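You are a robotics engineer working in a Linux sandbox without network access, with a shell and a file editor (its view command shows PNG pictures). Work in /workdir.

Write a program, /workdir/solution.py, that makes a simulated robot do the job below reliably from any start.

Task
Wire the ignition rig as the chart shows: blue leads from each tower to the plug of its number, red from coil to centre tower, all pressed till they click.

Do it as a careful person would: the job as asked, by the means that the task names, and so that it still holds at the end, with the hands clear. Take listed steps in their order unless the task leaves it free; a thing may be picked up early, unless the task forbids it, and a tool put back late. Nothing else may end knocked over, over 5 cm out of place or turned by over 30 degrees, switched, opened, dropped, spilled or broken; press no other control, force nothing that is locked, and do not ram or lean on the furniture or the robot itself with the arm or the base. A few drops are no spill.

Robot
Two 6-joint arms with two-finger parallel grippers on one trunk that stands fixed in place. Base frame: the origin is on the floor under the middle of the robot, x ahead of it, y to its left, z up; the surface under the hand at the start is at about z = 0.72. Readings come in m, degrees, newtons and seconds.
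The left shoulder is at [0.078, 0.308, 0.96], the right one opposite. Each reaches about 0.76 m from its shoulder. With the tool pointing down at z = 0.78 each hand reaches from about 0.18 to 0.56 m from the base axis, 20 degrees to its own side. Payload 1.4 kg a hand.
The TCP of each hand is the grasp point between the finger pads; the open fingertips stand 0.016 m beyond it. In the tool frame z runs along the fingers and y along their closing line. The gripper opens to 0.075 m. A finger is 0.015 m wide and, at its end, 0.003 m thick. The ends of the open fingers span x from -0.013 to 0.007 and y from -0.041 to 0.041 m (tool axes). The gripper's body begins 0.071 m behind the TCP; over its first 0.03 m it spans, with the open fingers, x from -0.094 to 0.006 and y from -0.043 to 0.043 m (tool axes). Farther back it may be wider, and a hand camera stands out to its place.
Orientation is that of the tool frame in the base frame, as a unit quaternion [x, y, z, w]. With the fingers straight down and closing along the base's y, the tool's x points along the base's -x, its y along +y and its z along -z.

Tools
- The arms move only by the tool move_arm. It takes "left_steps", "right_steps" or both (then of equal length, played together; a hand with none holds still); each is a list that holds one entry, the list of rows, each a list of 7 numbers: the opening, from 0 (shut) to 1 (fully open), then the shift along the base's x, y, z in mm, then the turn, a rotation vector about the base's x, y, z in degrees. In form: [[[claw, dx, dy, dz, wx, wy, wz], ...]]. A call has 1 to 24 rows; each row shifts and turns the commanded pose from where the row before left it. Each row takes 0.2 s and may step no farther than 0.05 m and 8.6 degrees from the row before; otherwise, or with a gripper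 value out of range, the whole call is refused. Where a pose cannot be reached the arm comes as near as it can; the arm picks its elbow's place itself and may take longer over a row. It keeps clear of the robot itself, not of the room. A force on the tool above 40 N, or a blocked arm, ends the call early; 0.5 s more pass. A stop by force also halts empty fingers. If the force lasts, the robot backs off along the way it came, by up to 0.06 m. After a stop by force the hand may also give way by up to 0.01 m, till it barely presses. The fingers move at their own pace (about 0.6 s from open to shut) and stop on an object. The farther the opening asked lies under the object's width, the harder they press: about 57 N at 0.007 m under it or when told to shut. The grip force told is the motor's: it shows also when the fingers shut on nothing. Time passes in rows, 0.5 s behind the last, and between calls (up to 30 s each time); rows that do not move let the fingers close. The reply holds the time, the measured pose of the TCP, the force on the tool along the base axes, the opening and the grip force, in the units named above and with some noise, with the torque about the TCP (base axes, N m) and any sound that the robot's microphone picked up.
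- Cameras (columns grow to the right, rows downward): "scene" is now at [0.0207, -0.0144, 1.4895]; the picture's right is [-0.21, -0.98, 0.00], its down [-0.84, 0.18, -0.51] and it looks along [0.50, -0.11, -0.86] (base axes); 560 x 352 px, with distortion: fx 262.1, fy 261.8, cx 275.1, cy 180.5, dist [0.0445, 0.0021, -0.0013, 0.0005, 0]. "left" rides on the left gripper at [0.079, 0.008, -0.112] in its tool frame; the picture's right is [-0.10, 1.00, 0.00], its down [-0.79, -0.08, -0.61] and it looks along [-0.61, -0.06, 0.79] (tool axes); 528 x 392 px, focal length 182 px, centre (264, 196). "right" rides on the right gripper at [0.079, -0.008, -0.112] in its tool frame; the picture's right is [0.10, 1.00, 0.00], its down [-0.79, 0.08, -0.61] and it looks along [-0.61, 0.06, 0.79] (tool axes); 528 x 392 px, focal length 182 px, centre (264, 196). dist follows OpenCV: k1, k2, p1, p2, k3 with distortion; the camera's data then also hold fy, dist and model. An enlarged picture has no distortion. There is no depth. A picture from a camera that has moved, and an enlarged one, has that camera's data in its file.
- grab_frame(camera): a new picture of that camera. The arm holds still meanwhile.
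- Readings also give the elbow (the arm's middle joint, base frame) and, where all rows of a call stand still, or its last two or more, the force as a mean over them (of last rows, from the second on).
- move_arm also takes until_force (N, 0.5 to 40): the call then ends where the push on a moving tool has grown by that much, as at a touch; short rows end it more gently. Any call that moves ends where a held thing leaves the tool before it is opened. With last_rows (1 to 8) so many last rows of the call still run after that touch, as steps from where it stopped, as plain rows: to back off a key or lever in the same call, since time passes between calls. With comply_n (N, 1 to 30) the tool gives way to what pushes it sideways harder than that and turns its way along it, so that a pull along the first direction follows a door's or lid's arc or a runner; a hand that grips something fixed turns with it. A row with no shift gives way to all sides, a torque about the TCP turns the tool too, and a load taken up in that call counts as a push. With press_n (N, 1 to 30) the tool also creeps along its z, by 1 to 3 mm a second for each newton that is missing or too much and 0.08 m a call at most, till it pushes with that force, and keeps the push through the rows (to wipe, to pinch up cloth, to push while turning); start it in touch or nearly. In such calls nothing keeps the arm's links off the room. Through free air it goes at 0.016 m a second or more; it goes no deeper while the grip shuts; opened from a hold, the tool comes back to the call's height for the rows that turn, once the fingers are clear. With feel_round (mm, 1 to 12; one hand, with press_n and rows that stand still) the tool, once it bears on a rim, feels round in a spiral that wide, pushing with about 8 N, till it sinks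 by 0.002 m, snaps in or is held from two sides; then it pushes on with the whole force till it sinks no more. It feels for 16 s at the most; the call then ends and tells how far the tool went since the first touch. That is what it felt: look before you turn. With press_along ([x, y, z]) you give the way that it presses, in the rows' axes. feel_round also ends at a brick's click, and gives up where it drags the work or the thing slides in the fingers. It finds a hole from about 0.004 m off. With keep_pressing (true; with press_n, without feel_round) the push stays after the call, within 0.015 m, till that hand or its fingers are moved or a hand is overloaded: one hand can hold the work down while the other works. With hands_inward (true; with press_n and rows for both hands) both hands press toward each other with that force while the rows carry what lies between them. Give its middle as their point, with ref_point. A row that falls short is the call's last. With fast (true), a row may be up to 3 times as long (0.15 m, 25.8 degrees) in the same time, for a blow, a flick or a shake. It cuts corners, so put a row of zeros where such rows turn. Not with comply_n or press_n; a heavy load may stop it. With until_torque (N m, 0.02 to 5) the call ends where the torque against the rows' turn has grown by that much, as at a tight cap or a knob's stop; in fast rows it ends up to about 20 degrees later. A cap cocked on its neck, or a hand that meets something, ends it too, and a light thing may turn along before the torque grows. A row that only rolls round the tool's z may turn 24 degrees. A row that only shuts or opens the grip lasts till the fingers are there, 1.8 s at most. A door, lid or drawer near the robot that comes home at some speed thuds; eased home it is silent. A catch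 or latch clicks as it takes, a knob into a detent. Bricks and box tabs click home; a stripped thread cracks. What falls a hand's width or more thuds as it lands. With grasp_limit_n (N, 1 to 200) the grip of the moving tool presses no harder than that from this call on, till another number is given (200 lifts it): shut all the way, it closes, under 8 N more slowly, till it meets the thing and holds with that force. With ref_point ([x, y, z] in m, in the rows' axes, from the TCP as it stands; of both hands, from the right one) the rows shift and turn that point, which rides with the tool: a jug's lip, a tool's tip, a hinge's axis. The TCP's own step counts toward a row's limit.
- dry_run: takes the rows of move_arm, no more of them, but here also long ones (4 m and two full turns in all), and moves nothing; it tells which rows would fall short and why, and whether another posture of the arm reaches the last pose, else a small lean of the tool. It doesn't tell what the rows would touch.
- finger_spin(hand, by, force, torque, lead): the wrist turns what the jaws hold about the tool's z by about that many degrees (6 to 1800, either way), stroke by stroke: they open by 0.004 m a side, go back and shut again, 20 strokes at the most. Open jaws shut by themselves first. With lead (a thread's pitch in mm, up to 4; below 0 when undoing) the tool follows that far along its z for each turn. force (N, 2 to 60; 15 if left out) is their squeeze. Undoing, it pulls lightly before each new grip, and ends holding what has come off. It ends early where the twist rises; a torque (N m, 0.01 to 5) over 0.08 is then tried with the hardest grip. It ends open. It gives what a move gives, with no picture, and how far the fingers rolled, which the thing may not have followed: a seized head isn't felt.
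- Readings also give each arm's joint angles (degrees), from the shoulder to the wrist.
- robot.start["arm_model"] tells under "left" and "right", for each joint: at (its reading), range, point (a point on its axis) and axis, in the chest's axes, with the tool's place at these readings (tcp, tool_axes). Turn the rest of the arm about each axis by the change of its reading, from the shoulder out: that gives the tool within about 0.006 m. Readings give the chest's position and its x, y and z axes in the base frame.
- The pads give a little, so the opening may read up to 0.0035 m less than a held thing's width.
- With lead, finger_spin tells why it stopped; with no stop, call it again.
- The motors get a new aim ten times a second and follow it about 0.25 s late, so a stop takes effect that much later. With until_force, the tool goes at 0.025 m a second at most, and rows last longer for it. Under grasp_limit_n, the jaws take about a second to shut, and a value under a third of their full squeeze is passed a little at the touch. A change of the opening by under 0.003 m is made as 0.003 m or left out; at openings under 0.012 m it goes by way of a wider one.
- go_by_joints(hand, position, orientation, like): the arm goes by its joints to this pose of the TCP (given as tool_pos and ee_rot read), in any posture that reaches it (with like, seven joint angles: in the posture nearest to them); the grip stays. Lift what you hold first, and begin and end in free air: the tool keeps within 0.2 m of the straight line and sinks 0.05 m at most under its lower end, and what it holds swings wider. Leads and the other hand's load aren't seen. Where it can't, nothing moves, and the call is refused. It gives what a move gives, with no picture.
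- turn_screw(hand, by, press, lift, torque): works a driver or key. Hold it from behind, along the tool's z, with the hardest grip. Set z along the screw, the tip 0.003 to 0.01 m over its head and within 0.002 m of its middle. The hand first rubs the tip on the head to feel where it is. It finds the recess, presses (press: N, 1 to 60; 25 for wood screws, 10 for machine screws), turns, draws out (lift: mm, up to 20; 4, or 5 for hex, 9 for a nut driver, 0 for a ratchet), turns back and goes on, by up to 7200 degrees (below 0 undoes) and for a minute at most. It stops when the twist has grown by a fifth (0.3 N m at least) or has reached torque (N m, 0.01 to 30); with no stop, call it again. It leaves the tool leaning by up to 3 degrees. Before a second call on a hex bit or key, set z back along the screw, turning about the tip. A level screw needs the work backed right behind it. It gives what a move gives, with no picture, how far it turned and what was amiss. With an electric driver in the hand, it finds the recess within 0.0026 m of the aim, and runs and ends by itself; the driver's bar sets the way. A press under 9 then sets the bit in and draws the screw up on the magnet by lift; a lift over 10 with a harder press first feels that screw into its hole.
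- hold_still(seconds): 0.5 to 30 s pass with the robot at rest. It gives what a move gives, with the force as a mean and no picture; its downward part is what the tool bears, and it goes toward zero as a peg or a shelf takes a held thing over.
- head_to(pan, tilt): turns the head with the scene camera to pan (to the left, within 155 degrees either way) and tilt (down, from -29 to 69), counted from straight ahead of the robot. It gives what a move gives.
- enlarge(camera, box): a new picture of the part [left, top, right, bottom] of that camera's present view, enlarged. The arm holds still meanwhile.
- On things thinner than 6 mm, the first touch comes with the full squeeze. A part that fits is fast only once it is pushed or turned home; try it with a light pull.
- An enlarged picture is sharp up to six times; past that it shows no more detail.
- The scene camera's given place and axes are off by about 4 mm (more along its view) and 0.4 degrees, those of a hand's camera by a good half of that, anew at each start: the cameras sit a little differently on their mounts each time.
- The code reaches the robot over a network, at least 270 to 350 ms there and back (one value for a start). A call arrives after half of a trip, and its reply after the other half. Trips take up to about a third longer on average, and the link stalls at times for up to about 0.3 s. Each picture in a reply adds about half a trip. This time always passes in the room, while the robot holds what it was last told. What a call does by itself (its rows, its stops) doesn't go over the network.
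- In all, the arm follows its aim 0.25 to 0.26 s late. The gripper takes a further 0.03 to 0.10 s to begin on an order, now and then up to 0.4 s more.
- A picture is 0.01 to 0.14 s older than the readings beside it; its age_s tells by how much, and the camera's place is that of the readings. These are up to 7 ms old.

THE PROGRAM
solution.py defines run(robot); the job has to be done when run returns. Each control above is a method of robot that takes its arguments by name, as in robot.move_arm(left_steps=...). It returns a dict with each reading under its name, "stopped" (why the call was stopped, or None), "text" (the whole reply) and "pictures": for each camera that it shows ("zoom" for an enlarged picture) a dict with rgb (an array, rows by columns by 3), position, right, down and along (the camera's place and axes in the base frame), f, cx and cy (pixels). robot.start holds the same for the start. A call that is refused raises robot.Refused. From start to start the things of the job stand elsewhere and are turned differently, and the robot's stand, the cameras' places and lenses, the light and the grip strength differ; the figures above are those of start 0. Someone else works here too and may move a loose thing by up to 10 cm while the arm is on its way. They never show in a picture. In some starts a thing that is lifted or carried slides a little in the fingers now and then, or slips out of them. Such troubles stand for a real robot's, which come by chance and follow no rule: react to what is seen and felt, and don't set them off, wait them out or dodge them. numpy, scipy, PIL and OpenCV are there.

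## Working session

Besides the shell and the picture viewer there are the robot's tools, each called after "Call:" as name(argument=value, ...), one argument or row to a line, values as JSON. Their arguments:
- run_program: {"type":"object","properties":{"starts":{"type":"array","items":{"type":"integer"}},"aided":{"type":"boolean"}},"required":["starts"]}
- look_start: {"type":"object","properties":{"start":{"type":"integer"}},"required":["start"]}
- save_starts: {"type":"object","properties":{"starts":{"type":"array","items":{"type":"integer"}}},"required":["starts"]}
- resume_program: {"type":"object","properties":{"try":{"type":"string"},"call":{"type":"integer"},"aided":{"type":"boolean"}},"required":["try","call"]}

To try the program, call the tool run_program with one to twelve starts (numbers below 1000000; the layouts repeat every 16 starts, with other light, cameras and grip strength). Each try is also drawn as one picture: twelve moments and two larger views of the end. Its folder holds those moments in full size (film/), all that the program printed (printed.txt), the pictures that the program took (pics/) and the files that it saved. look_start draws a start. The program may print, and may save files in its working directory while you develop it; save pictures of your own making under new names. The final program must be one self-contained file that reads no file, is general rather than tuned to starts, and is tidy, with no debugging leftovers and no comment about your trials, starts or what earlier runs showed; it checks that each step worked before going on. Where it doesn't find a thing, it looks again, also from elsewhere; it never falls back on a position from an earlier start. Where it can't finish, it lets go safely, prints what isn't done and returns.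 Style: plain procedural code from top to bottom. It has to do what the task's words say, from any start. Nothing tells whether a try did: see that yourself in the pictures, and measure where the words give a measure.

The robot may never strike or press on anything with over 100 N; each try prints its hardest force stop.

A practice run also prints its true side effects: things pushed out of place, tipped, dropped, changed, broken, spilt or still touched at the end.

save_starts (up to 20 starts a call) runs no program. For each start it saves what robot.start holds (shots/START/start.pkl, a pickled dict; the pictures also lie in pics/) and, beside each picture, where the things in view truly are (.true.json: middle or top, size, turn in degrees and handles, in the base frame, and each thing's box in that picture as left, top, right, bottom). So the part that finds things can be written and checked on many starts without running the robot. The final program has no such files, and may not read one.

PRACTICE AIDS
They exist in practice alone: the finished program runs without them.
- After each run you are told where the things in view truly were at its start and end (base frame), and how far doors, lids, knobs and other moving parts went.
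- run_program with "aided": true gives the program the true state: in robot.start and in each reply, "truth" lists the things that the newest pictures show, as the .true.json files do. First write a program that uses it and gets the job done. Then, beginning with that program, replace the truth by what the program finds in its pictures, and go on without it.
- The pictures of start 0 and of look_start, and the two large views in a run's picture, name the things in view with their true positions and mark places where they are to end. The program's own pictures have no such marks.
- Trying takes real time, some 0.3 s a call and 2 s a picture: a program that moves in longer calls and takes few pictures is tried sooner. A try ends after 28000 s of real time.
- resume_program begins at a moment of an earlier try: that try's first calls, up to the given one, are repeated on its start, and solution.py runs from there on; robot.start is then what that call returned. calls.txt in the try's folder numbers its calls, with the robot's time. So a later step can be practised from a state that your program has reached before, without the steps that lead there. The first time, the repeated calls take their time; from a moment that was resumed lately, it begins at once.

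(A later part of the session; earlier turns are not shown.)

```bash
cd /workdir && cat src/p5_trace.py src/p6_pick.py
```

```text
# ---------------------------------------------------------------- seeing cables

CABLE_RADIUS = 0.003
CABLE_LENGTH = 0.3
STEP = 0.006
BENDS = np.array([(0.0, 0.0)] + [(bend, 2 * np.pi * k / count) for bend, count in ((0.11, 6), (0.24, 9), (0.42, 11), (0.65, 12), (0.9, 14))
                                 for k in range(count)])


def find_chart():
    """Place the chart by the line along which its pale board meets the bench."""
    xs, ys = np.arange(0.17, 0.42, 0.002), np.arange(-0.32, 0.32, 0.004)
    ground = carry(rig_pose(), np.stack(np.broadcast_arrays(xs, ys[:, None], TABLE_Z), -1).reshape(-1, 3))
    view = look("scene", ground[::40], 0.01)
    r, g, b = np.moveaxis(sample(view.rgb.astype(np.float32), project(view, ground)).reshape(len(ys), -1, 3) + 1, -1, 0)
    warmth = r / b / np.median((r / b)[:, :25])
    pale = ((warmth > 1.15) & (warmth < 1.7) & (g > np.median(g[:, :25]))).astype(float)
    edge = ndimage.correlate1d(pale, np.r_[[-1.0] * 5, [0.5] * 10] / 5, 1, origin=-2)
    feet = np.c_[xs[edge.argmax(1)], ys][edge.max(1) > 0.75]
    best = feet[:0]
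    for yaw in np.arange(-0.4, 0.4, 0.01):
        ahead = feet @ [np.cos(yaw), np.sin(yaw)]
        for level in ahead[::6]:
            on_line = feet[np.abs(ahead - level) < 0.004]
            if len(on_line) > len(best):
                best = on_line
    if len(best) >= 35:
        slope, x = np.polyfit(best[:, 1], best[:, 0], 1)
        y = (best[0, 1] + best[-1, 1]) / 2
        S.chart = (x + slope * y, y, -np.arctan(slope), max(0.22, 0.44 - (best[-1, 1] - y)))


def ridge(view, colour):
    """Distance in pixels to the edge of the cable's colour, positive inside it; and where things may hide it."""
    mask = (colours(view)[colour] > 0.5).astype(np.uint8)
    within = cv2.distanceTransform(mask, cv2.DIST_L2, 5)
    distance = cv2.GaussianBlur(np.clip(within - cv2.distanceTransform(1 - mask, cv2.DIST_L2, 5), -60, 60), (0, 0), 0.6)
    widest = view.scale * (0.011 if colour == "blue" else 0.007)
    blob = cv2.distanceTransform((within < widest).astype(np.uint8), cv2.DIST_L2, 5) < widest + 2
    hidden = (colours(view)["dark"] > 1.3) | (colours(view)["red" if colour == "blue" else "blue"] > 0.5)
    return np.dstack([distance, blob | (hidden & (mask == 0))]).astype(np.float32)


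def cable_score(views, ridges, points):
    """How well the pictures agree that the points lie on the middle of a cable (at most 1)."""
    total = 0.0
    for view, image in zip(views, ridges):
        got = sample(image, project(view, points), np.nan)
        value = np.clip(got[..., 0] * depth(view, points) / view.f / CABLE_RADIUS + 0.15, -1.3, 1)
        total = total + np.nan_to_num(value * (1 - got[..., 1]) - 0.1 * got[..., 1], nan=-0.1)
    return total / len(views)


def crest_pixels(image, most):
    """Pixels on the middle of the cables in a picture."""
    distance = image[..., 0] * (1 - image[..., 1])
    pixels = np.argwhere((distance > 0.8) & (distance >= cv2.dilate(distance, np.ones((3, 3))) - 0.2))[:, ::-1]
    return pixels[::len(pixels) // most + 1]


def align_views(views):
    """Shift each picture's camera a little, so that all agree on the cables that the first one shows."""
    heights = TABLE_Z + CABLE_RADIUS + np.arange(0, 0.04, 0.0015)
    ridges = [np.maximum(ridge(view, "blue"), ridge(view, "red")) * np.float32([1, 0]) for view in views]
    points = np.stack([at_height(views[0], crest_pixels(ridges[0], 250), z) for z in heights], 1)
    if len(points) < 20:
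        return
    grid = np.array([(x, y, 0) for x in range(-7, 8) for y in range(-7, 8) if x * x + y * y < 55]) * 0.0013
    scores = [cable_score([view], [image], points - grid[:, None, None]).clip(-0.3) for view, image in zip(views[1:], ridges[1:])]
    chosen = np.zeros((len(scores),) + points.shape[:2])
    raised = 0.25 * np.minimum((heights - heights[0]) / 0.006, 1)
    shifts = {}
    for _ in range(3):
        for k in np.argsort([view.slack for view in views[1:]]):
            fit = (scores[k] + chosen.sum(0) - chosen[k] - raised).max(2).mean(1)
            shifts[k] = (fit - 0.012 * (norm(grid) / views[k + 1].slack) ** 2).argmax()
            chosen[k] = scores[k][shifts[k]]
    for k, index in shifts.items():
        views[k + 1].T = shifted(views[k + 1].T, grid[index])


def follow(views, ridges, start, directions):
    """Follow a cable from a point by a beam search. Gives the points of its middle line."""
    paths = np.tile(start, (len(directions), 1, 1))
    fan = heading(BENDS[:, 1]) * np.sin(BENDS[:, :1]) + np.cos(BENDS[:, :1]) * UP
    aloft = bench_distance(start[None])[0] > 0.04  # there no other cables mislead, so sharp hooks are believed
    bending = 1.3 * BENDS[:, 0] ** 2 / (1 + 2.0 * aloft * BENDS[:, 0] ** 2)
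    gains, best, line = np.zeros(len(paths)), 0.0, paths[0]
    for step in range(int(CABLE_LENGTH / STEP) + 1):
        ways = fan @ np.swapaxes(frame(directions, np.roll(directions, 1, 1) * [1, -2, 3] + 0.01, start)[:, :3, :3], 1, 2)
        ahead = paths[:, -1:] + STEP * ways
        gain = gains[:, None] + cable_score(views, ridges, ahead) - 0.25 - bending - 150 * np.maximum(TABLE_Z + 0.001 - ahead[..., 2], 0)
        order = np.argsort(-gain, None)[:900]
        ahead, ways, gain, parents = ahead.reshape(-1, 3)[order], ways.reshape(-1, 3)[order], gain.ravel()[order], order // len(BENDS)
        if step > 2:
            gain = gain - 250 * np.maximum(0.009 - norm(paths[parents, :-2] - ahead[:, None]).min(1), 0)
        order = np.argsort(-gain)
        cells = np.floor(ahead[order] / 0.0016) @ [1, 1e3, 1e6] + np.floor(ways[order] / 0.35) @ [1e9, 1e10, 1e11]
        kept = order[np.sort(np.unique(cells, return_index=True)[1])[:130]]
        paths, directions, gains = np.concatenate([paths[parents[kept]], ahead[kept, None]], 1), ways[kept], gain[kept]
        if gains[0] > best:
            best, line = gains[0], paths[0]
        if gains[0] < best - 2.0:
            break
    return line.copy()


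def explain(views, ridges, line, radius=CABLE_RADIUS + 0.001):
    """Mark a traced cable in the pictures as something that may hide other cables."""
    for view, image in zip(views, ridges):
        known = np.zeros(image.shape[:2], np.uint8)
        for point in denser(line):
            if depth(view, point) > 0.03:
                centre = tuple(int(16 * u) for u in project(view, point).clip(-999, 999))
                cv2.circle(known, centre, int(16 * radius * view.f / depth(view, point)), 1, -1, shift=4)
        image[..., 1] = np.maximum(image[..., 1], known * (image[..., 0] > -1))


def trace_cables(views, colour, region):
    """The middle lines of the cables of one colour in a region."""
    ridges = [ridge(view, colour) for view in views]
    points = np.vstack([view.T[:3, 3] + rays(view, crest_pixels(image, 300))[:, None] * np.arange(0.12, 1.1, 0.002)[:, None]
                        for view, image in zip(views[:3], ridges)])
    if not len(points):
        return []
    possible = region(points)
    score = np.full(possible.shape, -1.0)
    score[possible] = cable_score(views, ridges, points[possible])
    seeds = points[np.arange(len(points)), score.argmax(1)][score.max(1) > 0.4]
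    seeds = seeds[bench_distance(seeds) > np.where(seeds[:, 2] > 0.75, 0.001, -0.003)]
    lines = []
    for _ in range(30):
        score = cable_score(views, ridges, seeds)
        if not len(seeds) or score.max() < 0.4:
            break
        support = np.exp(-(norm(seeds[:, None] - seeds) / 0.03) ** 2) @ (score > 0.4)
        seed = seeds[(score * np.minimum(support, 12)).argmax()]
        line = follow(views, ridges, seed, spread_directions(30))
        for _ in range(2):
            if len(line) > 4:
                line = follow(views, ridges, line[-1], unit(line[-3:-2] - line[-1]))
        seeds = seeds[norm(seeds - seed) > 0.008]
        if len(line) >= 6 and np.median(bench_distance(line)) > -0.002:
            line[1:-1] = (line[:-2] + 2 * line[1:-1] + line[2:]) / 4
            lines.append(line)
            explain(views, ridges, line)
    return lines


def trace_from_boot(views, ridges, B):
    """The cable that leaves a boot's tail."""
    return follow(views, ridges, carry(B, TAIL_END), SIGHTS[SIGHTS @ B[:3, 0] < -0.8])


def find_boots(views, colour, region):
    """The boots in a region, each with the cable that leaves it. The pictures are shifted to agree on them."""
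    turns = (frame(spread_directions(130), np.array([0.3, 0.5, 0.8]), np.zeros(3))[:, None, :3, :3]
             @ turn(2, np.radians(np.arange(0, 360, 20)))).reshape(-1, 3, 3)
    ridges = [ridge(view, colour) for view in views]

    def fitted(start):
        B, shares, shifts = fit_boot(views, colour, start, np.array([0.003] * 3 + [0.2, 0.2, 0.3]))
        moved = [SimpleNamespace(**{**vars(view), "T": shifted(view.T, -shift)}) for view, shift in zip(views, shifts)]
        share = np.sort(shares)[-3:].mean()
        line = trace_from_boot(moved, ridges, B) if share > 0.35 else []
        return SimpleNamespace(pose=B, line=line, share=share, shifts=shifts * (shares > 0.4)[:, None],
                               merit=share + 0.15 * min(len(line) / 10, 1))

    boots = []
    for pin in find_pins(views, colour, region)[:8]:
        if any(norm(carry(boot.pose, PIN_MIDDLE) - pin) < 0.015 for boot in boots):
            continue
        fits = [fitted(start) for start in likely_boots(views, colour, pose(turns, pin - turns @ PIN_MIDDLE), 2)]
        boot = max(fits, key=lambda fit: fit.merit)
        if boot.share > 0.33 and boot.merit < 0.85:
            fits += [fitted(boot.pose @ pose(turn(2, roll), np.zeros(3))) for roll in np.radians([60, 120, 180, 240, 300])]
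            boot = max(fits, key=lambda fit: fit.merit)
        say('   boot %.2f %d' % (boot.share, len(boot.line)))
        if boot.share > 0.45 and len(boot.line) > 5 and all(norm(boot.pose[:3, 3] - other.pose[:3, 3]) > 0.012 for other in boots):
            boots.append(boot)
            for view, shift in zip(views, boot.shifts):
                view.T = shifted(view.T, -shift / len(boots))
    return boots


def on_bench(points):
    return (points[..., 2] > TABLE_Z) & (points[..., 2] < 0.95)


def denser(line):
    at = np.arange(0, len(line) - 0.9, 0.25)
    return np.stack([np.interp(at, np.arange(len(line)), c) for c in line.T], -1)


def survey(hand, centre, half):
    """Pictures of a patch of the bench from the scene camera and from several places of a hand's camera."""
    corners = centre + np.array([[x, y, z] for x in (-1, 1) for y in (-1, 1) for z in (0, 1)]) * np.r_[half, 0.04]
    views = [look("scene", corners, 0.01)]
    register(views[0], 0.01, 6)
    options = viewing_poses(hand, centre, 0.27, 0.36)
    eyes = unit((forward(hand, options) @ mount(hand))[:, :3, 3] - centre)
    visited = [unit(views[0].T[:3, 3] - centre)]
    for _ in range(7):
        if len(views) == 5 or not len(options):
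            break
        novelty = np.min([norm(eyes - eye) for eye in visited], 0).clip(max=0.6)
        k = (novelty + 0.6 * eyes[:, 2] - 0.1 * norm(options - joints(hand))).argmax()
        visited.append(eyes[k])
        if travel({hand: options[k]}):
            views.append(look(hand, corners, 0.0))
            register(views[-1], 0.035, 5)
    align_views(views)
    return views


# ---------------------------------------------------------------- picking a lead up by its cable

PICK_OPENING = 0.018
FINGERTIPS = np.array([[x, y * (PICK_OPENING / 2 + 0.001), 0.016] for x in (-0.007, 0.005) for y in (-1, 1)])


def backed(T, distance):
    """The tool's pose drawn back along its fingers."""
    return shifted(T, -np.asarray(distance)[..., None] * T[..., :3, 2])


def holds_cable(hand):
    return 0.0025 < opening(hand) < 0.0075


def pinch_poses(line):
    """Ways to pinch a cable, as tool poses, their places on the line and their costs."""
    k, sign, tilt, lean = (a.ravel() for a in np.meshgrid(
        np.arange(2, len(line) - 2), (1, -1), np.radians([-20, 0, 15, 30, 42]), np.radians([-36, -18, 0, 18, 36])))
    along = unit(line[k + 2] - line[k - 2])
    T = frame(-UP, sign[:, None] * along, line[k]) @ pose(turn(0, lean) @ turn(1, -tilt), np.zeros(3))
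    T = T @ pose(np.eye(3), [0.001, 0, -0.007])
    sunk = np.maximum(-0.0035 - bench_distance(carry(T, FINGERTIPS)).min(-1), 0) / -T[:, 2, 2]
    from_end = STEP * np.minimum(k, len(line) - 1 - k)
    cost = 0.6 * tilt ** 2 + 2.2 * lean ** 2 + 3 * along[:, 2] ** 2 + 60 * sunk + 200 * np.maximum(0.11 - from_end, 0) ** 2
    good = (sunk < 0.0085) & (np.abs(along[:, 2]) < 0.75)
    return backed(T, sunk)[good], k[good], cost[good]


def best_pinch(line, others, hands):
    """The cheapest way to pinch a cable without meeting the others: its cost, the hand and the pose."""
    T, k, cost = pinch_poses(line)
    ends = np.vstack([[l[e] + 0.02 * unit(l[e] - l[n]) for e, n in ((0, 2), (-1, -3))] for l in [line] + others])
    cost = cost + 60 * np.maximum(0.04 - norm(line[k, None] - ends).min(1), 0)
    points = np.vstack([line] + others)
    local = carry(inverse(T), points)
    near = box_distance(np.abs(local[..., 0] + 0.002) - 0.008, np.abs(local[..., 1]) - PICK_OPENING / 2 - 0.003, local[..., 2] - 0.016)
    near[:, :len(line)][np.abs(np.arange(len(line)) - k[:, None]) < 8] = 1
    cost = cost + 250 * np.maximum(0.012 - near.min(1), 0)
    cost = cost + 1.5 * sum(norm(line[k] - place) < 0.025 for place in S.missed)
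    best = (np.inf, None, None)
    for hand in hands:
        q, above = joints_for(hand, T), joints_for(hand, backed(T, 0.055))
        room = np.minimum(np.minimum(joint_room(hand, q), joint_room(hand, above)), q[:, 2] - 0.4)
        index = np.flatnonzero(room > 0.05)
        total = cost[index] + 2 * np.maximum(0.25 - room[index], 0)
        index, total = index[np.argsort(total)[:400]], np.sort(total)[:400]
        if len(index):
            gaps = room_gaps(hand, q[index], PICK_OPENING)
            body, fingers = gaps[:, 2 * len(FINGER_BALLS):].min(1), gaps[:, :2 * len(FINGER_BALLS)].min(1)
            total = total + 60 * np.maximum(0.025 - body, 0) + 99 * ((body < 0.008) | (fingers < -0.006))
            total = total + 40 * np.maximum(0.015 - strand_gap(hand, q[index], PICK_OPENING), 0)
            if total.min() < best[0]:
                best = (total.min(), hand, T[index[total.argmin()]])
    return best


def times_covered(line, others):
    """How many other cables lie across this one."""
    count = 0
    for other in others:
        apart = denser(other)[:, None] - line
        crossing = norm(apart[..., :2]) < 0.005
        count += crossing.any() and apart[crossing][:, 2].max() > 0.003
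    return count


def on_rig(points):
    """From 0 to 1, how likely it is that plugged cables will come to lie over the points."""
    x, y, _ = np.moveaxis(to_rig(points), -1, 0)
    return np.clip(1 - box_distance(np.abs(x - 0.02) - 0.14, np.abs(y) - 0.14, -1.0) / 0.04, 0, 1)


def is_plugged(line):
    tails = [carry(B, TAIL_END) for B in S.plugged.values()]
    if any(norm(line - tail).min() < 0.015 for tail in tails):
        return True
    return len(S.strands) > 0 and np.mean(cKDTree(S.strands).query(line)[0] < 0.006) > 0.5


def lift_by_cable(hand, T, lines, colour):
    """Pinch the cable at the tool's pose T, after a close look at where it lies now, and lift it."""
    S.claw[hand] = PICK_OPENING
    if not travel({hand: joints_for(hand, backed(T, 0.055))}):
        return False
    glide({hand: backed(T, 0.035)})
    settle(hand, backed(T, 0.035), tolerance=0.002)
    points = np.vstack(lines)
    points = points[norm(points - T[:3, 3]) < 0.04]
    view = look(hand, points, 0.02)
    steps = np.arange(-0.01, 0.0101, 0.001)
    shifts = (steps[:, None, None] * T[:3, 1] + steps[::2, None] * T[:3, 0]).reshape(-1, 3)
    score = cable_score([view], [ridge(view, colour)], points + shifts[:, None]).clip(-0.2).mean(1)
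    k = (score - 2000 * dot(shifts, shifts)).argmax()
    if score[k] < 0.3:
        return False
    T = shifted(T, shifts[k] * [1, 1, 0])
    settle(hand, backed(T, 0.02), tolerance=0.0015)
    glide({hand: T}, 0.04)
    set_grip(hand, 0.0)
    if holds_cable(hand):
        glide({hand: shifted(T, 0.03 * UP)}, 0.04)
    if holds_cable(hand):
        return True
    S.missed.append(T[:3, 3])
    set_grip(hand, PICK_OPENING)
    glide({hand: backed(T, 0.055)})
    return False


def pick_from(centre, half, colour):
    """Pick the lead that is easiest to get from a patch of the bench. Gives the hand that holds it, or None."""
    looker = min(SIDE, key=lambda hand: norm(centre[:2] - [0.06, 0.3 * SIDE[hand]]))
    views = survey(looker, centre, half)
    found = {kind: trace_cables(views, kind, on_bench) for kind in ("blue", "red")}
    options = []
    for line in found[colour]:
        if len(line) > (10 if colour == "blue" else 22) and not is_plugged(line):
            others = [other for other in found["blue"] + found["red"] if other is not line]
            cost, hand, T = best_pinch(line, others, SIDE)
            cost += 1.5 * times_covered(line, others) + 8 * max(0.27 - STEP * len(line), 0) - 2.5 * on_rig(line).max()
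            options.append((cost, len(options), hand, T))
    keep('pick', views, found, options)
    say('options', [round(o[0], 1) for o in options])
    if not options or min(options)[0] > 50:
        return None
    _, _, hand, T = min(options)
    rest(OTHER[hand])
    return hand if lift_by_cable(hand, T, found[colour], colour) else None
```

```bash
cd /workdir && cat src/p7_plan.py src/p8_air.py
```

```text
# ---------------------------------------------------------------- planning how the boots go in
# A grip is the tool's pose in the frame of the boot whose tail it holds.

GRIP_POINT = np.array([-0.0165, 0.0, -0.0045])
RELEASE_OPENING = 0.02
STIFFNESS = np.array([300.0, 300.0, 300.0, 11.0, 10.0, 9.0])  # of the joints, N m per radian
HEADINGS = np.radians(np.arange(-180, 180, 10))
LEANS, TILTS = (a.ravel() for a in np.meshgrid(np.radians(np.r_[-160:-60:20, -60:61:10, 80:181:20]), np.radians([-15, 0, 10, 20, 30])))
REGRIP_COST = 6.0
GRIPS = (pose(turn(0, LEANS) @ turn(1, -TILTS), GRIP_POINT - np.outer(0.003 * np.abs(TILTS) + 0.0017 * np.abs(np.sin(LEANS)), [1, 0, 0]))
         @ pose(np.eye(3), [0.001, 0.0, -0.006]))


def seated(name, angle):
    """Pose of a boot that is home in a socket, with its tail heading that way."""
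    return frame(-UP, -heading(np.asarray(angle, float)), socket_place(name) + BARREL_BASE * UP)


def yielding(hand, q, point):
    """How far the joints must be aimed beyond q for each newton that a point of the tool is to push down with."""
    T = forward(hand, q[..., None, :] + 1e-4 * np.eye(7, 6))
    height = dot(T[..., 2, :3], point[..., None, :]) + T[..., 2, 3]
    return (height[..., 6:] - height[..., :6]) / 1e-4 / STIFFNESS


def pressing_costs(hand, T, point, width):
    """How awkward it is for a hand to press down with a point of its tool at the poses T."""
    q, point = joints_for(hand, T), np.broadcast_to(point, T.shape[:-2] + (3,))
    room = np.minimum(joint_room(hand, q), joint_room(hand, joints_for(hand, shifted(T, 0.04 * UP))))
    room = np.minimum(np.minimum(room, joint_room(hand, q + 25 * yielding(hand, q, point)) + 0.05), np.nan_to_num(q[..., 2]) - 0.38)
    good, cost = room > 0.06, np.full(room.shape, 99.0)
    if good.any():
        gaps = room_gaps(hand, q[good], width)
        body, fingers = gaps[:, 2 * len(FINGER_BALLS):].min(1), gaps[:, :2 * len(FINGER_BALLS)].min(1)
        strut = unit(point[good] + TCP_FROM_WRIST + [0, 0, 0.04])
        cost[good] = (12 * np.maximum(0.3 - room[good], 0) ** 2 + 2.5 * (1 + dot(T[good][:, 2, :3], strut))
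                      + 100 * np.maximum(0.025 - body, 0) + 250 * np.maximum(0.004 - fingers, 0)
                      + 99 * ((body < 0.006) | (fingers < -0.002))
                      + 25 * np.maximum(0.008 - strand_gap(hand, q[good], width), 0))
    return cost


def seating_costs(hand, name, grips):
    """For each grip and heading of the tail, how awkward it is for the hand to put a boot into a socket."""
    boots = seated(name, HEADINGS)
    tail_gap = bench_distance(carry(boots, TAIL_END - np.outer([0, 0.012, 0.025], [1, 0, 0]))).min(1)
    slant = np.arccos(unit(PIN_TIP - (grips @ mount(hand))[:, :3, 3])[:, 2:])  # seen from straight above, the boot hides its pin
    return (pressing_costs(hand, boots @ grips[:, None], carry(inverse(grips), PIN_TIP)[:, None], RELEASE_OPENING)
            + 100 * np.maximum(0.014 - tail_gap, 0) + 99 * (tail_gap < 0.006)
            + 80 * np.maximum(0.6 - slant, 0) ** 2 + 15 * np.maximum(slant - 0.95, 0) ** 2)


def loop_shapes(names):
    """For each pair of tail headings, the curve that a lead's cable would roughly take, seen from above."""
    ways = heading(HEADINGS)[:, :2]
    a, b = (socket_place(name)[:2] - TAIL_END[0] * ways for name in names)
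    t = np.linspace(0, 1, 25)[:, None]
    chord = (1 - t) ** 2 * (1 + 2 * t) * a[:, None, None] + t ** 2 * (3 - 2 * t) * b[:, None]
    bulge = t * (1 - t) ** 2 * ways[:, None, None] + t ** 2 * (1 - t) * ways[:, None]
    size = np.full(chord.shape[:2] + (1, 1), 0.3)
    for _ in range(8):
        length = norm(np.diff(chord + size * bulge, axis=2)).sum(2)
        size = np.clip(size + 1.5 * (0.87 * CABLE_LENGTH - length)[..., None, None], 0.05, 1.2)
    return chord + size * bulge


def loop_costs(names):
    """For each pair of tail headings, how sharply the cable bends and how near it comes to free sockets."""
    curves = loop_shapes(names)
    steps = np.diff(curves, axis=2)
    bends = np.arccos(np.clip(dot(unit(steps[:, :, 1:]), unit(steps[:, :, :-1])), -1, 1))
    cost = 0.004 * np.minimum(bends ** 2 / np.maximum(norm(steps[:, :, 1:]), 0.008), 150).sum(2)
    for name in SOCKETS:
        if name not in S.plugged:
            part = {names[0]: slice(8, None), names[1]: slice(-8)}.get(name, slice(None))
            nearest = norm(curves[:, :, part] - socket_place(name)[:2]).min(2)
            cost = cost + (0.8 if name in ("coil", "centre tower") else 2.0) * np.exp(-(nearest / 0.028) ** 2)
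    return cost


def make_plan(names, colour):
    """Costs of all the ways to put in one lead, for both ways to share its sockets out between the hands."""
    plan = SimpleNamespace(names=names, colour=colour, shares=[dict(zip(SIDE, pair)) for pair in (names, names[::-1])])
    leftward = socket_place(names[1])[1] - socket_place(names[0])[1]
    loop = loop_costs(names)
    plan.loop = np.array([loop + 10 * max(leftward, 0), loop.T + 10 * max(-leftward, 0)])
    plan.seating = {hand: np.array([seating_costs(hand, share[hand], GRIPS) for share in plan.shares]) for hand in SIDE}
    plan.failed = {name: np.zeros(len(HEADINGS)) for name in names}
    return plan


def off_heading(angle):
    """How far each of the headings is from an angle."""
    return np.abs((HEADINGS - angle + np.pi) % (2 * np.pi) - np.pi)


def tail_heading(B):
    return np.arctan2(-B[1, 0], -B[0, 0])


def hand_costs(plan, hand):
    """For each share and heading of the tail, the cost of a hand's part: with the grip that it has, and with a new one."""
    costs = np.full((2, 2, len(HEADINGS)), 99.0)
    for k, share in enumerate(plan.shares):
        name = share[hand]
        if name in S.plugged:
            costs[0, k] *= (off_heading(tail_heading(S.plugged[name])) > 0.09) | (hand in S.held)
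            continue
        if hand in S.held:
            costs[0, k] = plan.failed[name] + seating_costs(hand, name, inverse(S.held[hand])[None])[0]
        again = REGRIP_COST * (hand in S.held) * (3 if any(name in S.plugged for name in plan.names) else 1)
        costs[1, k] = 0.5 * plan.failed[name] + plan.seating[hand][k].min(0) + again
    return costs


def heading_costs(plan):
    """Cost for each share and each pair of tail headings (left, right)."""
    return plan.loop + hand_costs(plan, "left").min(0)[:, :, None] + hand_costs(plan, "right").min(0)[:, None]


def best_seating(plan):
    """The cheapest way to go on: its cost, and for each hand the socket, the tail's heading and whether it must grip anew."""
    cost = heading_costs(plan)
    k, *ways = index = np.unravel_index(cost.argmin(), cost.shape)
    return SimpleNamespace(cost=cost.min(), index=index, sockets=plan.shares[k], angles=dict(zip(SIDE, HEADINGS[ways])),
                           anew=[hand for hand, way in zip(SIDE, ways) if hand in S.held and hand_costs(plan, hand)[:, k, way].argmin()])


def grip_costs(plan, hand):
    """For each of the grips that a free hand may take, how much more than the best one it costs to go on with."""
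    others = heading_costs(plan).min(2 if hand == "left" else 1) - plan.seating[hand].min(1)
    cost = (plan.seating[hand] + others[:, None]).min((0, 2)).reshape(len(set(TILTS)), -1)
    cost = np.minimum(cost - cost.min(), REGRIP_COST)
    cost = (0.5 * cost + 0.5 * ndimage.uniform_filter(cost, 3, mode="nearest")).ravel() + 2 * (TILTS - 0.2) ** 2
    return cost - cost.min()


# ---------------------------------------------------------------- taking the boots of a hanging lead

TAKE_OPENING = 0.04
STAND_OFF = 0.07
HANG = CABLE_LENGTH + 0.02


def hang_line(holder, q):
    """Top and bottom of the space in which a lead may hang from a hand."""
    top = forward(holder, q)[..., :3, 3]
    return top, top - HANG * UP


def hanging(holder):
    """The gaps that a lead hanging from a hand needs on a way."""
    def gaps(q):
        top, bottom = hang_line(holder, q[holder])
        return (np.minimum(bench_distance(bottom), trunk_distance(bottom)) - 0.04,
                sight_gap(top, bottom, *arm_balls(OTHER[holder], q[OTHER[holder]], FULL_OPENING)) - 0.09)
    return gaps


def off_table(points):
    """How much nearer to the table's edges or the chart the points are than a falling lead should be."""
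    x, y, _ = np.moveaxis(to_rig(points), -1, 0)
    return np.maximum(np.abs(x - 0.04) - 0.07, 0) + np.maximum(np.abs(y - 0.05) - 0.23, 0)


def hoist(hand):
    """Draw a pinched lead up, as straight as the arm allows, until it hangs free."""
    now, place = joints(hand), tool(hand)[:3, 3]
    q = now + S.random.normal(0, 0.4, (300, 6)) * [0, 0, 0, 1, 0.5, 0.5]
    tops = np.r_[place[:2], 1.08] + S.random.normal(0, 0.03, (300, 3)) * [1, 1, 0]
    q = reach_for(hand, q - [0, 0.4, 0.1, 0, 0, 0], tops)
    tops = forward(hand, q)[:, :3, 3]
    cost = (8 * norm(tops - np.r_[place[:2], 1.08]) + 4 * off_table(tops) + 0.3 * norm(q - now)
            + 20 * np.maximum(0.15 - np.minimum(joint_room(hand, q), q[:, 2] - 0.35), 0)
            + 50 * np.maximum(0.04 - room_gaps(hand, q, 0.0).min(-1), 0))
    return travel({hand: q[cost.argmin()]}, 0.07, lambda q: ())


def holding_cost(hand, T, q):
    """How poor a place and posture are for holding a lead up."""
    return 10 * off_table(T[:, :3, 3]) + 15 * np.maximum(0.2 - np.minimum(joint_room(hand, q), np.nan_to_num(q[:, 2]) - 0.35), 0)


def holding_poses(hand, count):
    """Random poses in which a hand holds a lead up between the arms and leaves room for the other hand."""
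    s = SIDE[hand]
    yaw, pitch = s * S.random.uniform(-1.7, 0.2, count), S.random.uniform(0.0, 1.0, count)
    R = turn(2, yaw) @ turn(1, np.pi / 2 + pitch) @ turn(2, S.random.uniform(-2.0, 2.0, count))
    T = pose(R, [0.43, 0.03 * s, 1.25 if hand in S.held else 1.21] + S.random.normal(size=(count, 3)) * [0.05, 0.06, 0.03])
    q = joints_for(hand, T)
    cost = holding_cost(hand, T, q) + 12 * np.maximum((1.27 if hand in S.held else 1.2) - T[:, 2, 3], 0)
    if hand in S.held:  # a cable that leaves the tail upward may fall across the gripper
        cost = cost + 4 * np.maximum(-(T @ S.held[hand])[:, 2, 0] - 0.2, 0) + 2 * np.maximum(0.25 - pitch, 0)
    else:
        cost = cost + 3 * np.maximum(np.abs(R[:, 2, 0]) - 0.15, 0) + 0.5 * np.abs(yaw + 1.1 * s) + np.abs(pitch - 0.35)
    return T[cost < 3], q[cost < 3], cost[cost < 3]


def present(hand, lower_side=None):
    """Hold a lead up, with the given direction of the tool pointing down as far as it can, or else in any new way."""
    T, q, cost = holding_poses(hand, 6000)
    if lower_side is None:
        cost = cost + 1.5 * np.cos(norm(rotvec(T[:, :3, :3] @ tool(hand)[:3, :3].T))) + 0.5 * S.random.normal(size=6) @ q.T
    else:
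        cost = cost + 2 * T[:, 2, :3] @ lower_side + 0.5 * np.abs(q[:, 4] - np.pi / 2)
    return len(q) and travel({hand: q[cost.argmin()]}, 0.12, hanging(hand))


def views_of_lead(holder, middle):
    """Pictures of a hanging lead from the free hand's camera, at places far apart, and from the scene camera."""
    hand = OTHER[holder]
    S.claw[hand] = FULL_OPENING
    ends = middle + 0.13 * np.vstack([np.eye(3), -np.eye(3)])
    options = viewing_poses(hand, middle, 0.34, 0.44, (-0.3, 0.5), 14000)
    options = options[sight_gap(middle + 0.05 * UP, middle - 0.15 * UP, *arm_balls(hand, options, FULL_OPENING)) > 0.15]
    eyes = (forward(hand, options) @ mount(hand))[:, :3, 3]
    hidden = sight_gap(eyes, middle, *arm_balls(holder, joints(holder), 0.01)) < 0.03
    sides = unit(eyes - middle)
    visited, views = [unit(camera_now("scene")[:3, 3] - middle)], []
    for _ in range(6):
        if len(views) == 3 or not len(options):
            break
        novelty = np.min([norm(sides - side) for side in visited], 0).clip(max=0.8)
        k = (novelty - 0.1 * norm(options - joints(hand)) - 0.4 * hidden).argmax()
        visited.append(sides[k])
        if travel({hand: options[k]}, extra=hanging(holder)):
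            views.append(look(hand, ends, 0.04))
    return views[::-1] + [look("scene", ends, 0.04)]


def scan_lead(holder, colour):
    """Look at the hanging lead. Gives its free boots, points all over it, and whether other leads hang on it."""
    top = tool(holder)[:3, 3]
    held = tool(holder) @ S.held[holder] if holder in S.held else None
    views = views_of_lead(holder, top - 0.07 * UP if held is None else carry(held, [-0.06, 0, 0]) - 0.13 * UP)
    keep('air', views, holder, colour)
    if len(views) < 3:
        return [], top[None], False

    def around(points):
        return (norm(points[..., :2] - top[:2]) < 0.22) & (points[..., 2] < top[2] + 0.12) & (points[..., 2] > 0.9)

    def free(points):
        return around(points) & (True if held is None else norm(points - carry(held, PIN_MIDDLE)) > 0.025)

    boots = find_boots(views, colour, free)
    lines = [boot.line for boot in boots] + trace_cables(views, colour, around)
    other_colour = "red" if colour == "blue" else "blue"
    tangled = len(boots) > (2 if held is None else 1) or any(len(boot.line) > 16 for boot in find_boots(views, other_colour, free))
    if held is not None:
        tangled |= any(norm(boot.line - carry(held, TAIL_END)).min() > CABLE_LENGTH - STEP * len(boot.line) + 0.05 for boot in boots)
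    say('scan', [(round(b.share, 2), 6 * len(b.line) - 6) for b in boots], 'tangled' * int(tangled))
    pins = [carry(boot.pose, np.outer([-0.3, 0.3, 1], PIN_TIP)) for boot in boots]
    return [boot.pose for boot in boots], np.vstack([top] + lines + pins), tangled


def lead_gap(hand, q, points):
    """Gap between an arm with its fingers ready and points of a lead, for each of several cases."""
    centres, radii = arm_balls(hand, q, TAKE_OPENING)
    square = dot(centres, centres)[:, :, None] + dot(points, points)[:, None] - 2 * centres @ np.swapaxes(points, 1, 2)
    return (np.sqrt(np.maximum(square, 0)) - radii[:, None]).min((1, 2))


def hanging_twist(B):
    """The heading at which a cable would end up that leaves a boot's tail and bends straight down."""
    tail = -B[..., :3, 0]
    axis = np.cross(tail, -UP)
    pin = (rotation(unit(axis) * np.arccos(-tail[..., 2:].clip(-1, 1))) @ B[..., :3, 2:3])[..., 0]
    return np.arctan2(pin[..., 1], pin[..., 0])


def holder_moves(holder):
    """Ways to move the holding hand: joint angles, how the lead would move, the cost, and whether that is a guess."""
    T, count = tool(holder), 2500
    yaws = S.random.uniform(-2.2, 2.2, count)
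    places = [0.43, 0.0, 1.27 if holder in S.held else 1.22] + S.random.normal(size=(count, 3)) * [0.06, 0.09, 0.045]
    level = pose(turn(2, yaws) @ T[:3, :3], places)
    q = joints_for(holder, level)
    cost = holding_cost(holder, level, q) + 0.1 * np.abs(yaws)
    usable = np.flatnonzero(cost < 3)[:450]
    tilted, tilted_q, tilted_cost = (part[:250] for part in holding_poses(holder, count))
    moves = tilted @ inverse(T)
    if holder in S.held:
        twist = hanging_twist(tilted @ S.held[holder]) - hanging_twist(T @ S.held[holder])
        root = carry(S.held[holder], [-0.07, 0, 0])
        moves = pose(turn(2, twist), carry(tilted, root)) @ pose(np.eye(3), -carry(T, root))
    return (np.vstack([q[usable], tilted_q]), np.vstack([level[usable] @ inverse(T), moves]),
            np.r_[cost[usable], 0.5 * tilted_cost + 2.0 + 2 * (1 - moves[:, 2, 2])],
            np.arange(len(usable) + len(moves)) >= len(usable))


def snag_costs(takes, points):
    """For each pose of the tool, how much of a lead lies where the fingers pass as they come in and shut."""
    x, y, z = np.moveaxis(carry(inverse(takes), points), -1, 0)
    within = np.minimum(0.021 - z, np.minimum(0.011 - x, x + 0.012 + 0.65 * (0.016 - z)))
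    aside = 4 * np.clip((np.abs(y) - 0.005) / 0.008, 0, 1)
    threaded = 12 * np.clip(-(z + 0.004) / 0.008, 0, 1) * np.clip((x + 0.022) / 0.02, 0, 1)
    return (np.clip(within / 0.006, 0, 1) * np.maximum(aside, threaded) * (np.abs(y) < TAKE_OPENING / 2 + 0.015)).max(1)


def choose_take(holder, boots, points, grip_cost):
    """The cheapest way for the free hand to get one of the boots, with a move of the holding hand."""
    hand = OTHER[holder]
    q, moves, move_cost, guessed = holder_moves(holder)
    best = SimpleNamespace(cost=np.inf)
    for B in boots:
        first = grip_cost + snag_costs(B @ GRIPS, points)
        grips = np.argsort(first)[:70]
        takes = moves[:, None] @ B @ GRIPS[grips]
        near, far = joints_for(hand, takes), joints_for(hand, backed(takes, STAND_OFF))
        room = np.minimum(np.minimum(joint_room(hand, near), joint_room(hand, far) + 0.08), np.nan_to_num(near[..., 2]) - 0.4)
        behind = -carry(inverse(B @ GRIPS[grips]), points.mean(0))[:, 2]
        cost = (move_cost[:, None] + first[grips]
                + 30 * np.maximum(0.3 - room, 0) ** 2 + 99 * (room < 0.1)
                + 25 * np.maximum((0.97 if holder in S.held else 1.11) - takes[..., 2, 3], 0) + 10 * off_table(takes[..., :3, 3])
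                + 20 * np.maximum(behind - 0.02, 0) * (holder not in S.held))
        order = np.argsort(cost + S.random.uniform(0, 1.5, cost.shape), None)[:700]
        m, g = np.unravel_index(order[cost.ravel()[order] < 50], cost.shape)
        if not len(m):
            continue
        cost, others = cost[m, g], carry(moves[m], points[norm(points - carry(B, GRIP_POINT)) > 0.035])
        for postures in (near[m, g], far[m, g]):
            gap = np.minimum(arms_gap(hand, postures, TAKE_OPENING, q[m], 0.01), room_gaps(hand, postures, TAKE_OPENING).min(1))
            cost = cost + 60 * np.maximum(0.04 - gap, 0) + 99 * (gap < 0.018) + 100 * np.maximum(0.018 - lead_gap(hand, postures, others), 0)
        k = cost.argmin()
        if cost[k] < best.cost:
            best = SimpleNamespace(cost=cost[k], boot=B, index=grips[g[k]], guessed=guessed[m[k]],
                                   goals={holder: q[m[k]], hand: far[m[k], g[k]]})
    return best


def refit_boot(views, colour, start, spread, trust):
    """Fit a boot from a start and, if little of its outline is found, from starts rolled about its pin and its tail."""
    found, shares, _ = fit_boot(views, colour, start, spread, trust)
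    if shares[0] < 0.7:
        for twist in ([0, 0, 0.6], [0, 0, -0.6], [0.35, 0, 0], [-0.35, 0, 0]):
            other, other_shares, _ = fit_boot(views, colour, found @ pose(rotation(twist), np.zeros(3)), spread, trust)
            if other_shares.sum() > shares.sum() + 0.08:
                found, shares = other, other_shares
    return found, shares


def follow_boot(hand, colour, B, doubt):
    """Look at a hanging boot that should be near the pose B until it is found at rest. Gives its pose or None."""
    still = False
    for _ in range(5):
        views = boot_views(hand, B, 0.012 + 2 * doubt)
        spread = np.r_[[doubt] * 3, [0.06 + 10 * doubt] * 3]
        tries = S.random.normal(size=(4000, 6)) * spread
        start = likely_boots(views, colour, B @ pose(rotation(tries[:, 3:]), tries[:, :3]), 1)[0] if doubt > 0.004 else B
        found, shares = refit_boot(views, colour, start, np.minimum(spread, [0.003] * 3 + [0.15] * 3), 1.5 * spread)
        keep('hand', views, found); d = inverse(B) @ found
        say('   follow', shares.round(2), (d[:3, 3] * 1000).round(1), np.degrees(rotvec(d[:3, :3])).round())
        if shares.max() > 0.4 and shares[0] > 0.2:
            moved = norm(carry(found, GRIP_POINT) - carry(B, GRIP_POINT))
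            if moved < 0.002 or (still and moved < 0.004):
                return found
            B, doubt, still = found, np.clip(moved / 2, 0.003, 0.008), True
        else:
            doubt = min(1.5 * doubt, 0.015)
    return None


def holds_boot(hand):
    return 0.0072 < opening(hand) < 0.0135


def measure_grip(hand, colour, doubt):
    """Find anew how the boot sits in the fingers. Gives whether the pictures showed it there."""
    B = tool(hand) @ S.held[hand]
    views = boot_views(hand, B, 0.012)
    spread = doubt * np.array([1.0, 0.4, 1.0, 60, 60, 25])
    found, shares, _ = fit_boot(views, colour, B, spread, 1.5 * spread)
    keep('hand', views, found); d = inverse(B) @ found
    say('   grip', hand, shares.round(2), (d[:3, 3] * 1000).round(1), np.degrees(rotvec(d[:3, :3])).round())
    if shares[0] > 0.35:
        S.held[hand] = inverse(tool(hand)) @ found
    return shares[0] > 0.35


def let_go(hand, width, distance=0.05):
    """Open the fingers and draw them back."""
    S.held.pop(hand, None)
    set_grip(hand, width)
    T = tool(hand)
    for way in (backed(T, distance), shifted(backed(T, distance / 2), distance / 2 * UP), backed(T, distance / 2)):
        if joint_room(hand, joints_for(hand, way)) > 0:
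            return not glide({hand: way}, 0.08)
    return False


def close_in(hand, colour, B, grip, doubt):
    """Bring the fingers round a hanging boot's tail, looking again on the way, and shut them."""
    for distance in (0.03, 0.0):
        B = follow_boot(hand, colour, B, doubt)
        if B is None or glide({hand: backed(B @ grip, distance)}, 0.06):
            return False
        settle(hand, backed(B @ grip, distance), tolerance=0.002 if distance else 0.001)
        doubt = 0.003
    set_grip(hand, 0.0)
    S.held[hand] = inverse(tool(hand)) @ B
    say('closed', opening(hand))
    return holds_boot(hand) and measure_grip(hand, colour, 0.003)


def take_boot(holder, plan):
    """Get the free hand a boot of the lead that hangs from the holder. Gives what went wrong, or None."""
    hand = OTHER[holder]
    grip_cost, missed = grip_costs(plan, hand), 0.0
    for attempt in range(8):
        if not (holds_boot(holder) if holder in S.held else holds_cable(holder)):
            return "lost"
        boots, points, tangled = scan_lead(holder, plan.colour)
        if tangled:
            return "tangled"
        take = choose_take(holder, boots, points, grip_cost + missed)
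        say('take cost %.1f' % take.cost, *([take.guessed, np.degrees([LEANS[take.index], TILTS[take.index]]).round()] if take.cost < 99 else []))
        if take.cost > 7.5 + attempt:
            present(holder)
            continue
        if take.guessed:
            travel({holder: take.goals[holder]}, 0.12, hanging(holder))
            continue
        B, carried = inverse(tool(holder)) @ take.boot, carry(inverse(tool(holder)), points)
        S.claw[hand] = TAKE_OPENING
        if not travel(take.goals, 0.12, lambda q: [lead_gap(hand, q[hand], carry(forward(holder, q[holder]), carried)) - 0.04]):
            continue
        wait(1.5)
        if close_in(hand, plan.colour, tool(holder) @ B, GRIPS[take.index], 0.008):
            say('plan cost %.1f' % heading_costs(plan).min())
            if holder not in S.held:
                rest_of_lead = carry(inverse(tool(hand)) @ tool(holder), carried.mean(0))
                let_go(holder, TAKE_OPENING, STAND_OFF)
                present(hand, unit(unit(rest_of_lead) - S.held[hand][:3, 0]))
            return None
        missed = missed + 1.2 * np.exp(-((LEANS - LEANS[take.index]) / 0.35) ** 2)
        let_go(hand, TAKE_OPENING, STAND_OFF)
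    return "no grip"


def lay_down(hand):
    """Lay the hanging lead out on the table beside the rig, and let go of it."""
    rest(OTHER[hand])
    count, y = 4000, 0.245 if hand == "left" else -0.23
    way = S.random.choice([-1, 1])
    spots = [0.05 + 0.07 * way, y, TABLE_Z + 0.045] + S.random.normal(size=(count, 3)) * [0.03, 0.01, 0]
    T = frame(S.random.normal(0, 0.45, (count, 3)) - UP, S.random.normal(size=(count, 3)), carry(rig_pose(), spots))
    high = shifted(T, rig_pose()[:3, :3] @ [-0.13 * way, 0, 0.27])
    q, above = joints_for(hand, T), joints_for(hand, high)
    room = np.minimum(np.minimum(joint_room(hand, q), joint_room(hand, above)), np.nan_to_num(q[:, 2]) - 0.35)
    q, above = q[room > 0.05][:500], above[room > 0.05][:500]
    if len(q):
        gap = np.minimum(room_gaps(hand, q, TAKE_OPENING).min(1), strand_gap(hand, q, TAKE_OPENING))
        k = (0.3 * norm(above - joints(hand)) + 100 * np.maximum(0.025 - gap, 0)).argmin()
        travel({hand: above[k]}, 0.1, lambda q: ())
        travel({hand: q[k]}, 0.07, lambda q: ())
    let_go(hand, TAKE_OPENING, STAND_OFF)
    rest(hand)
```

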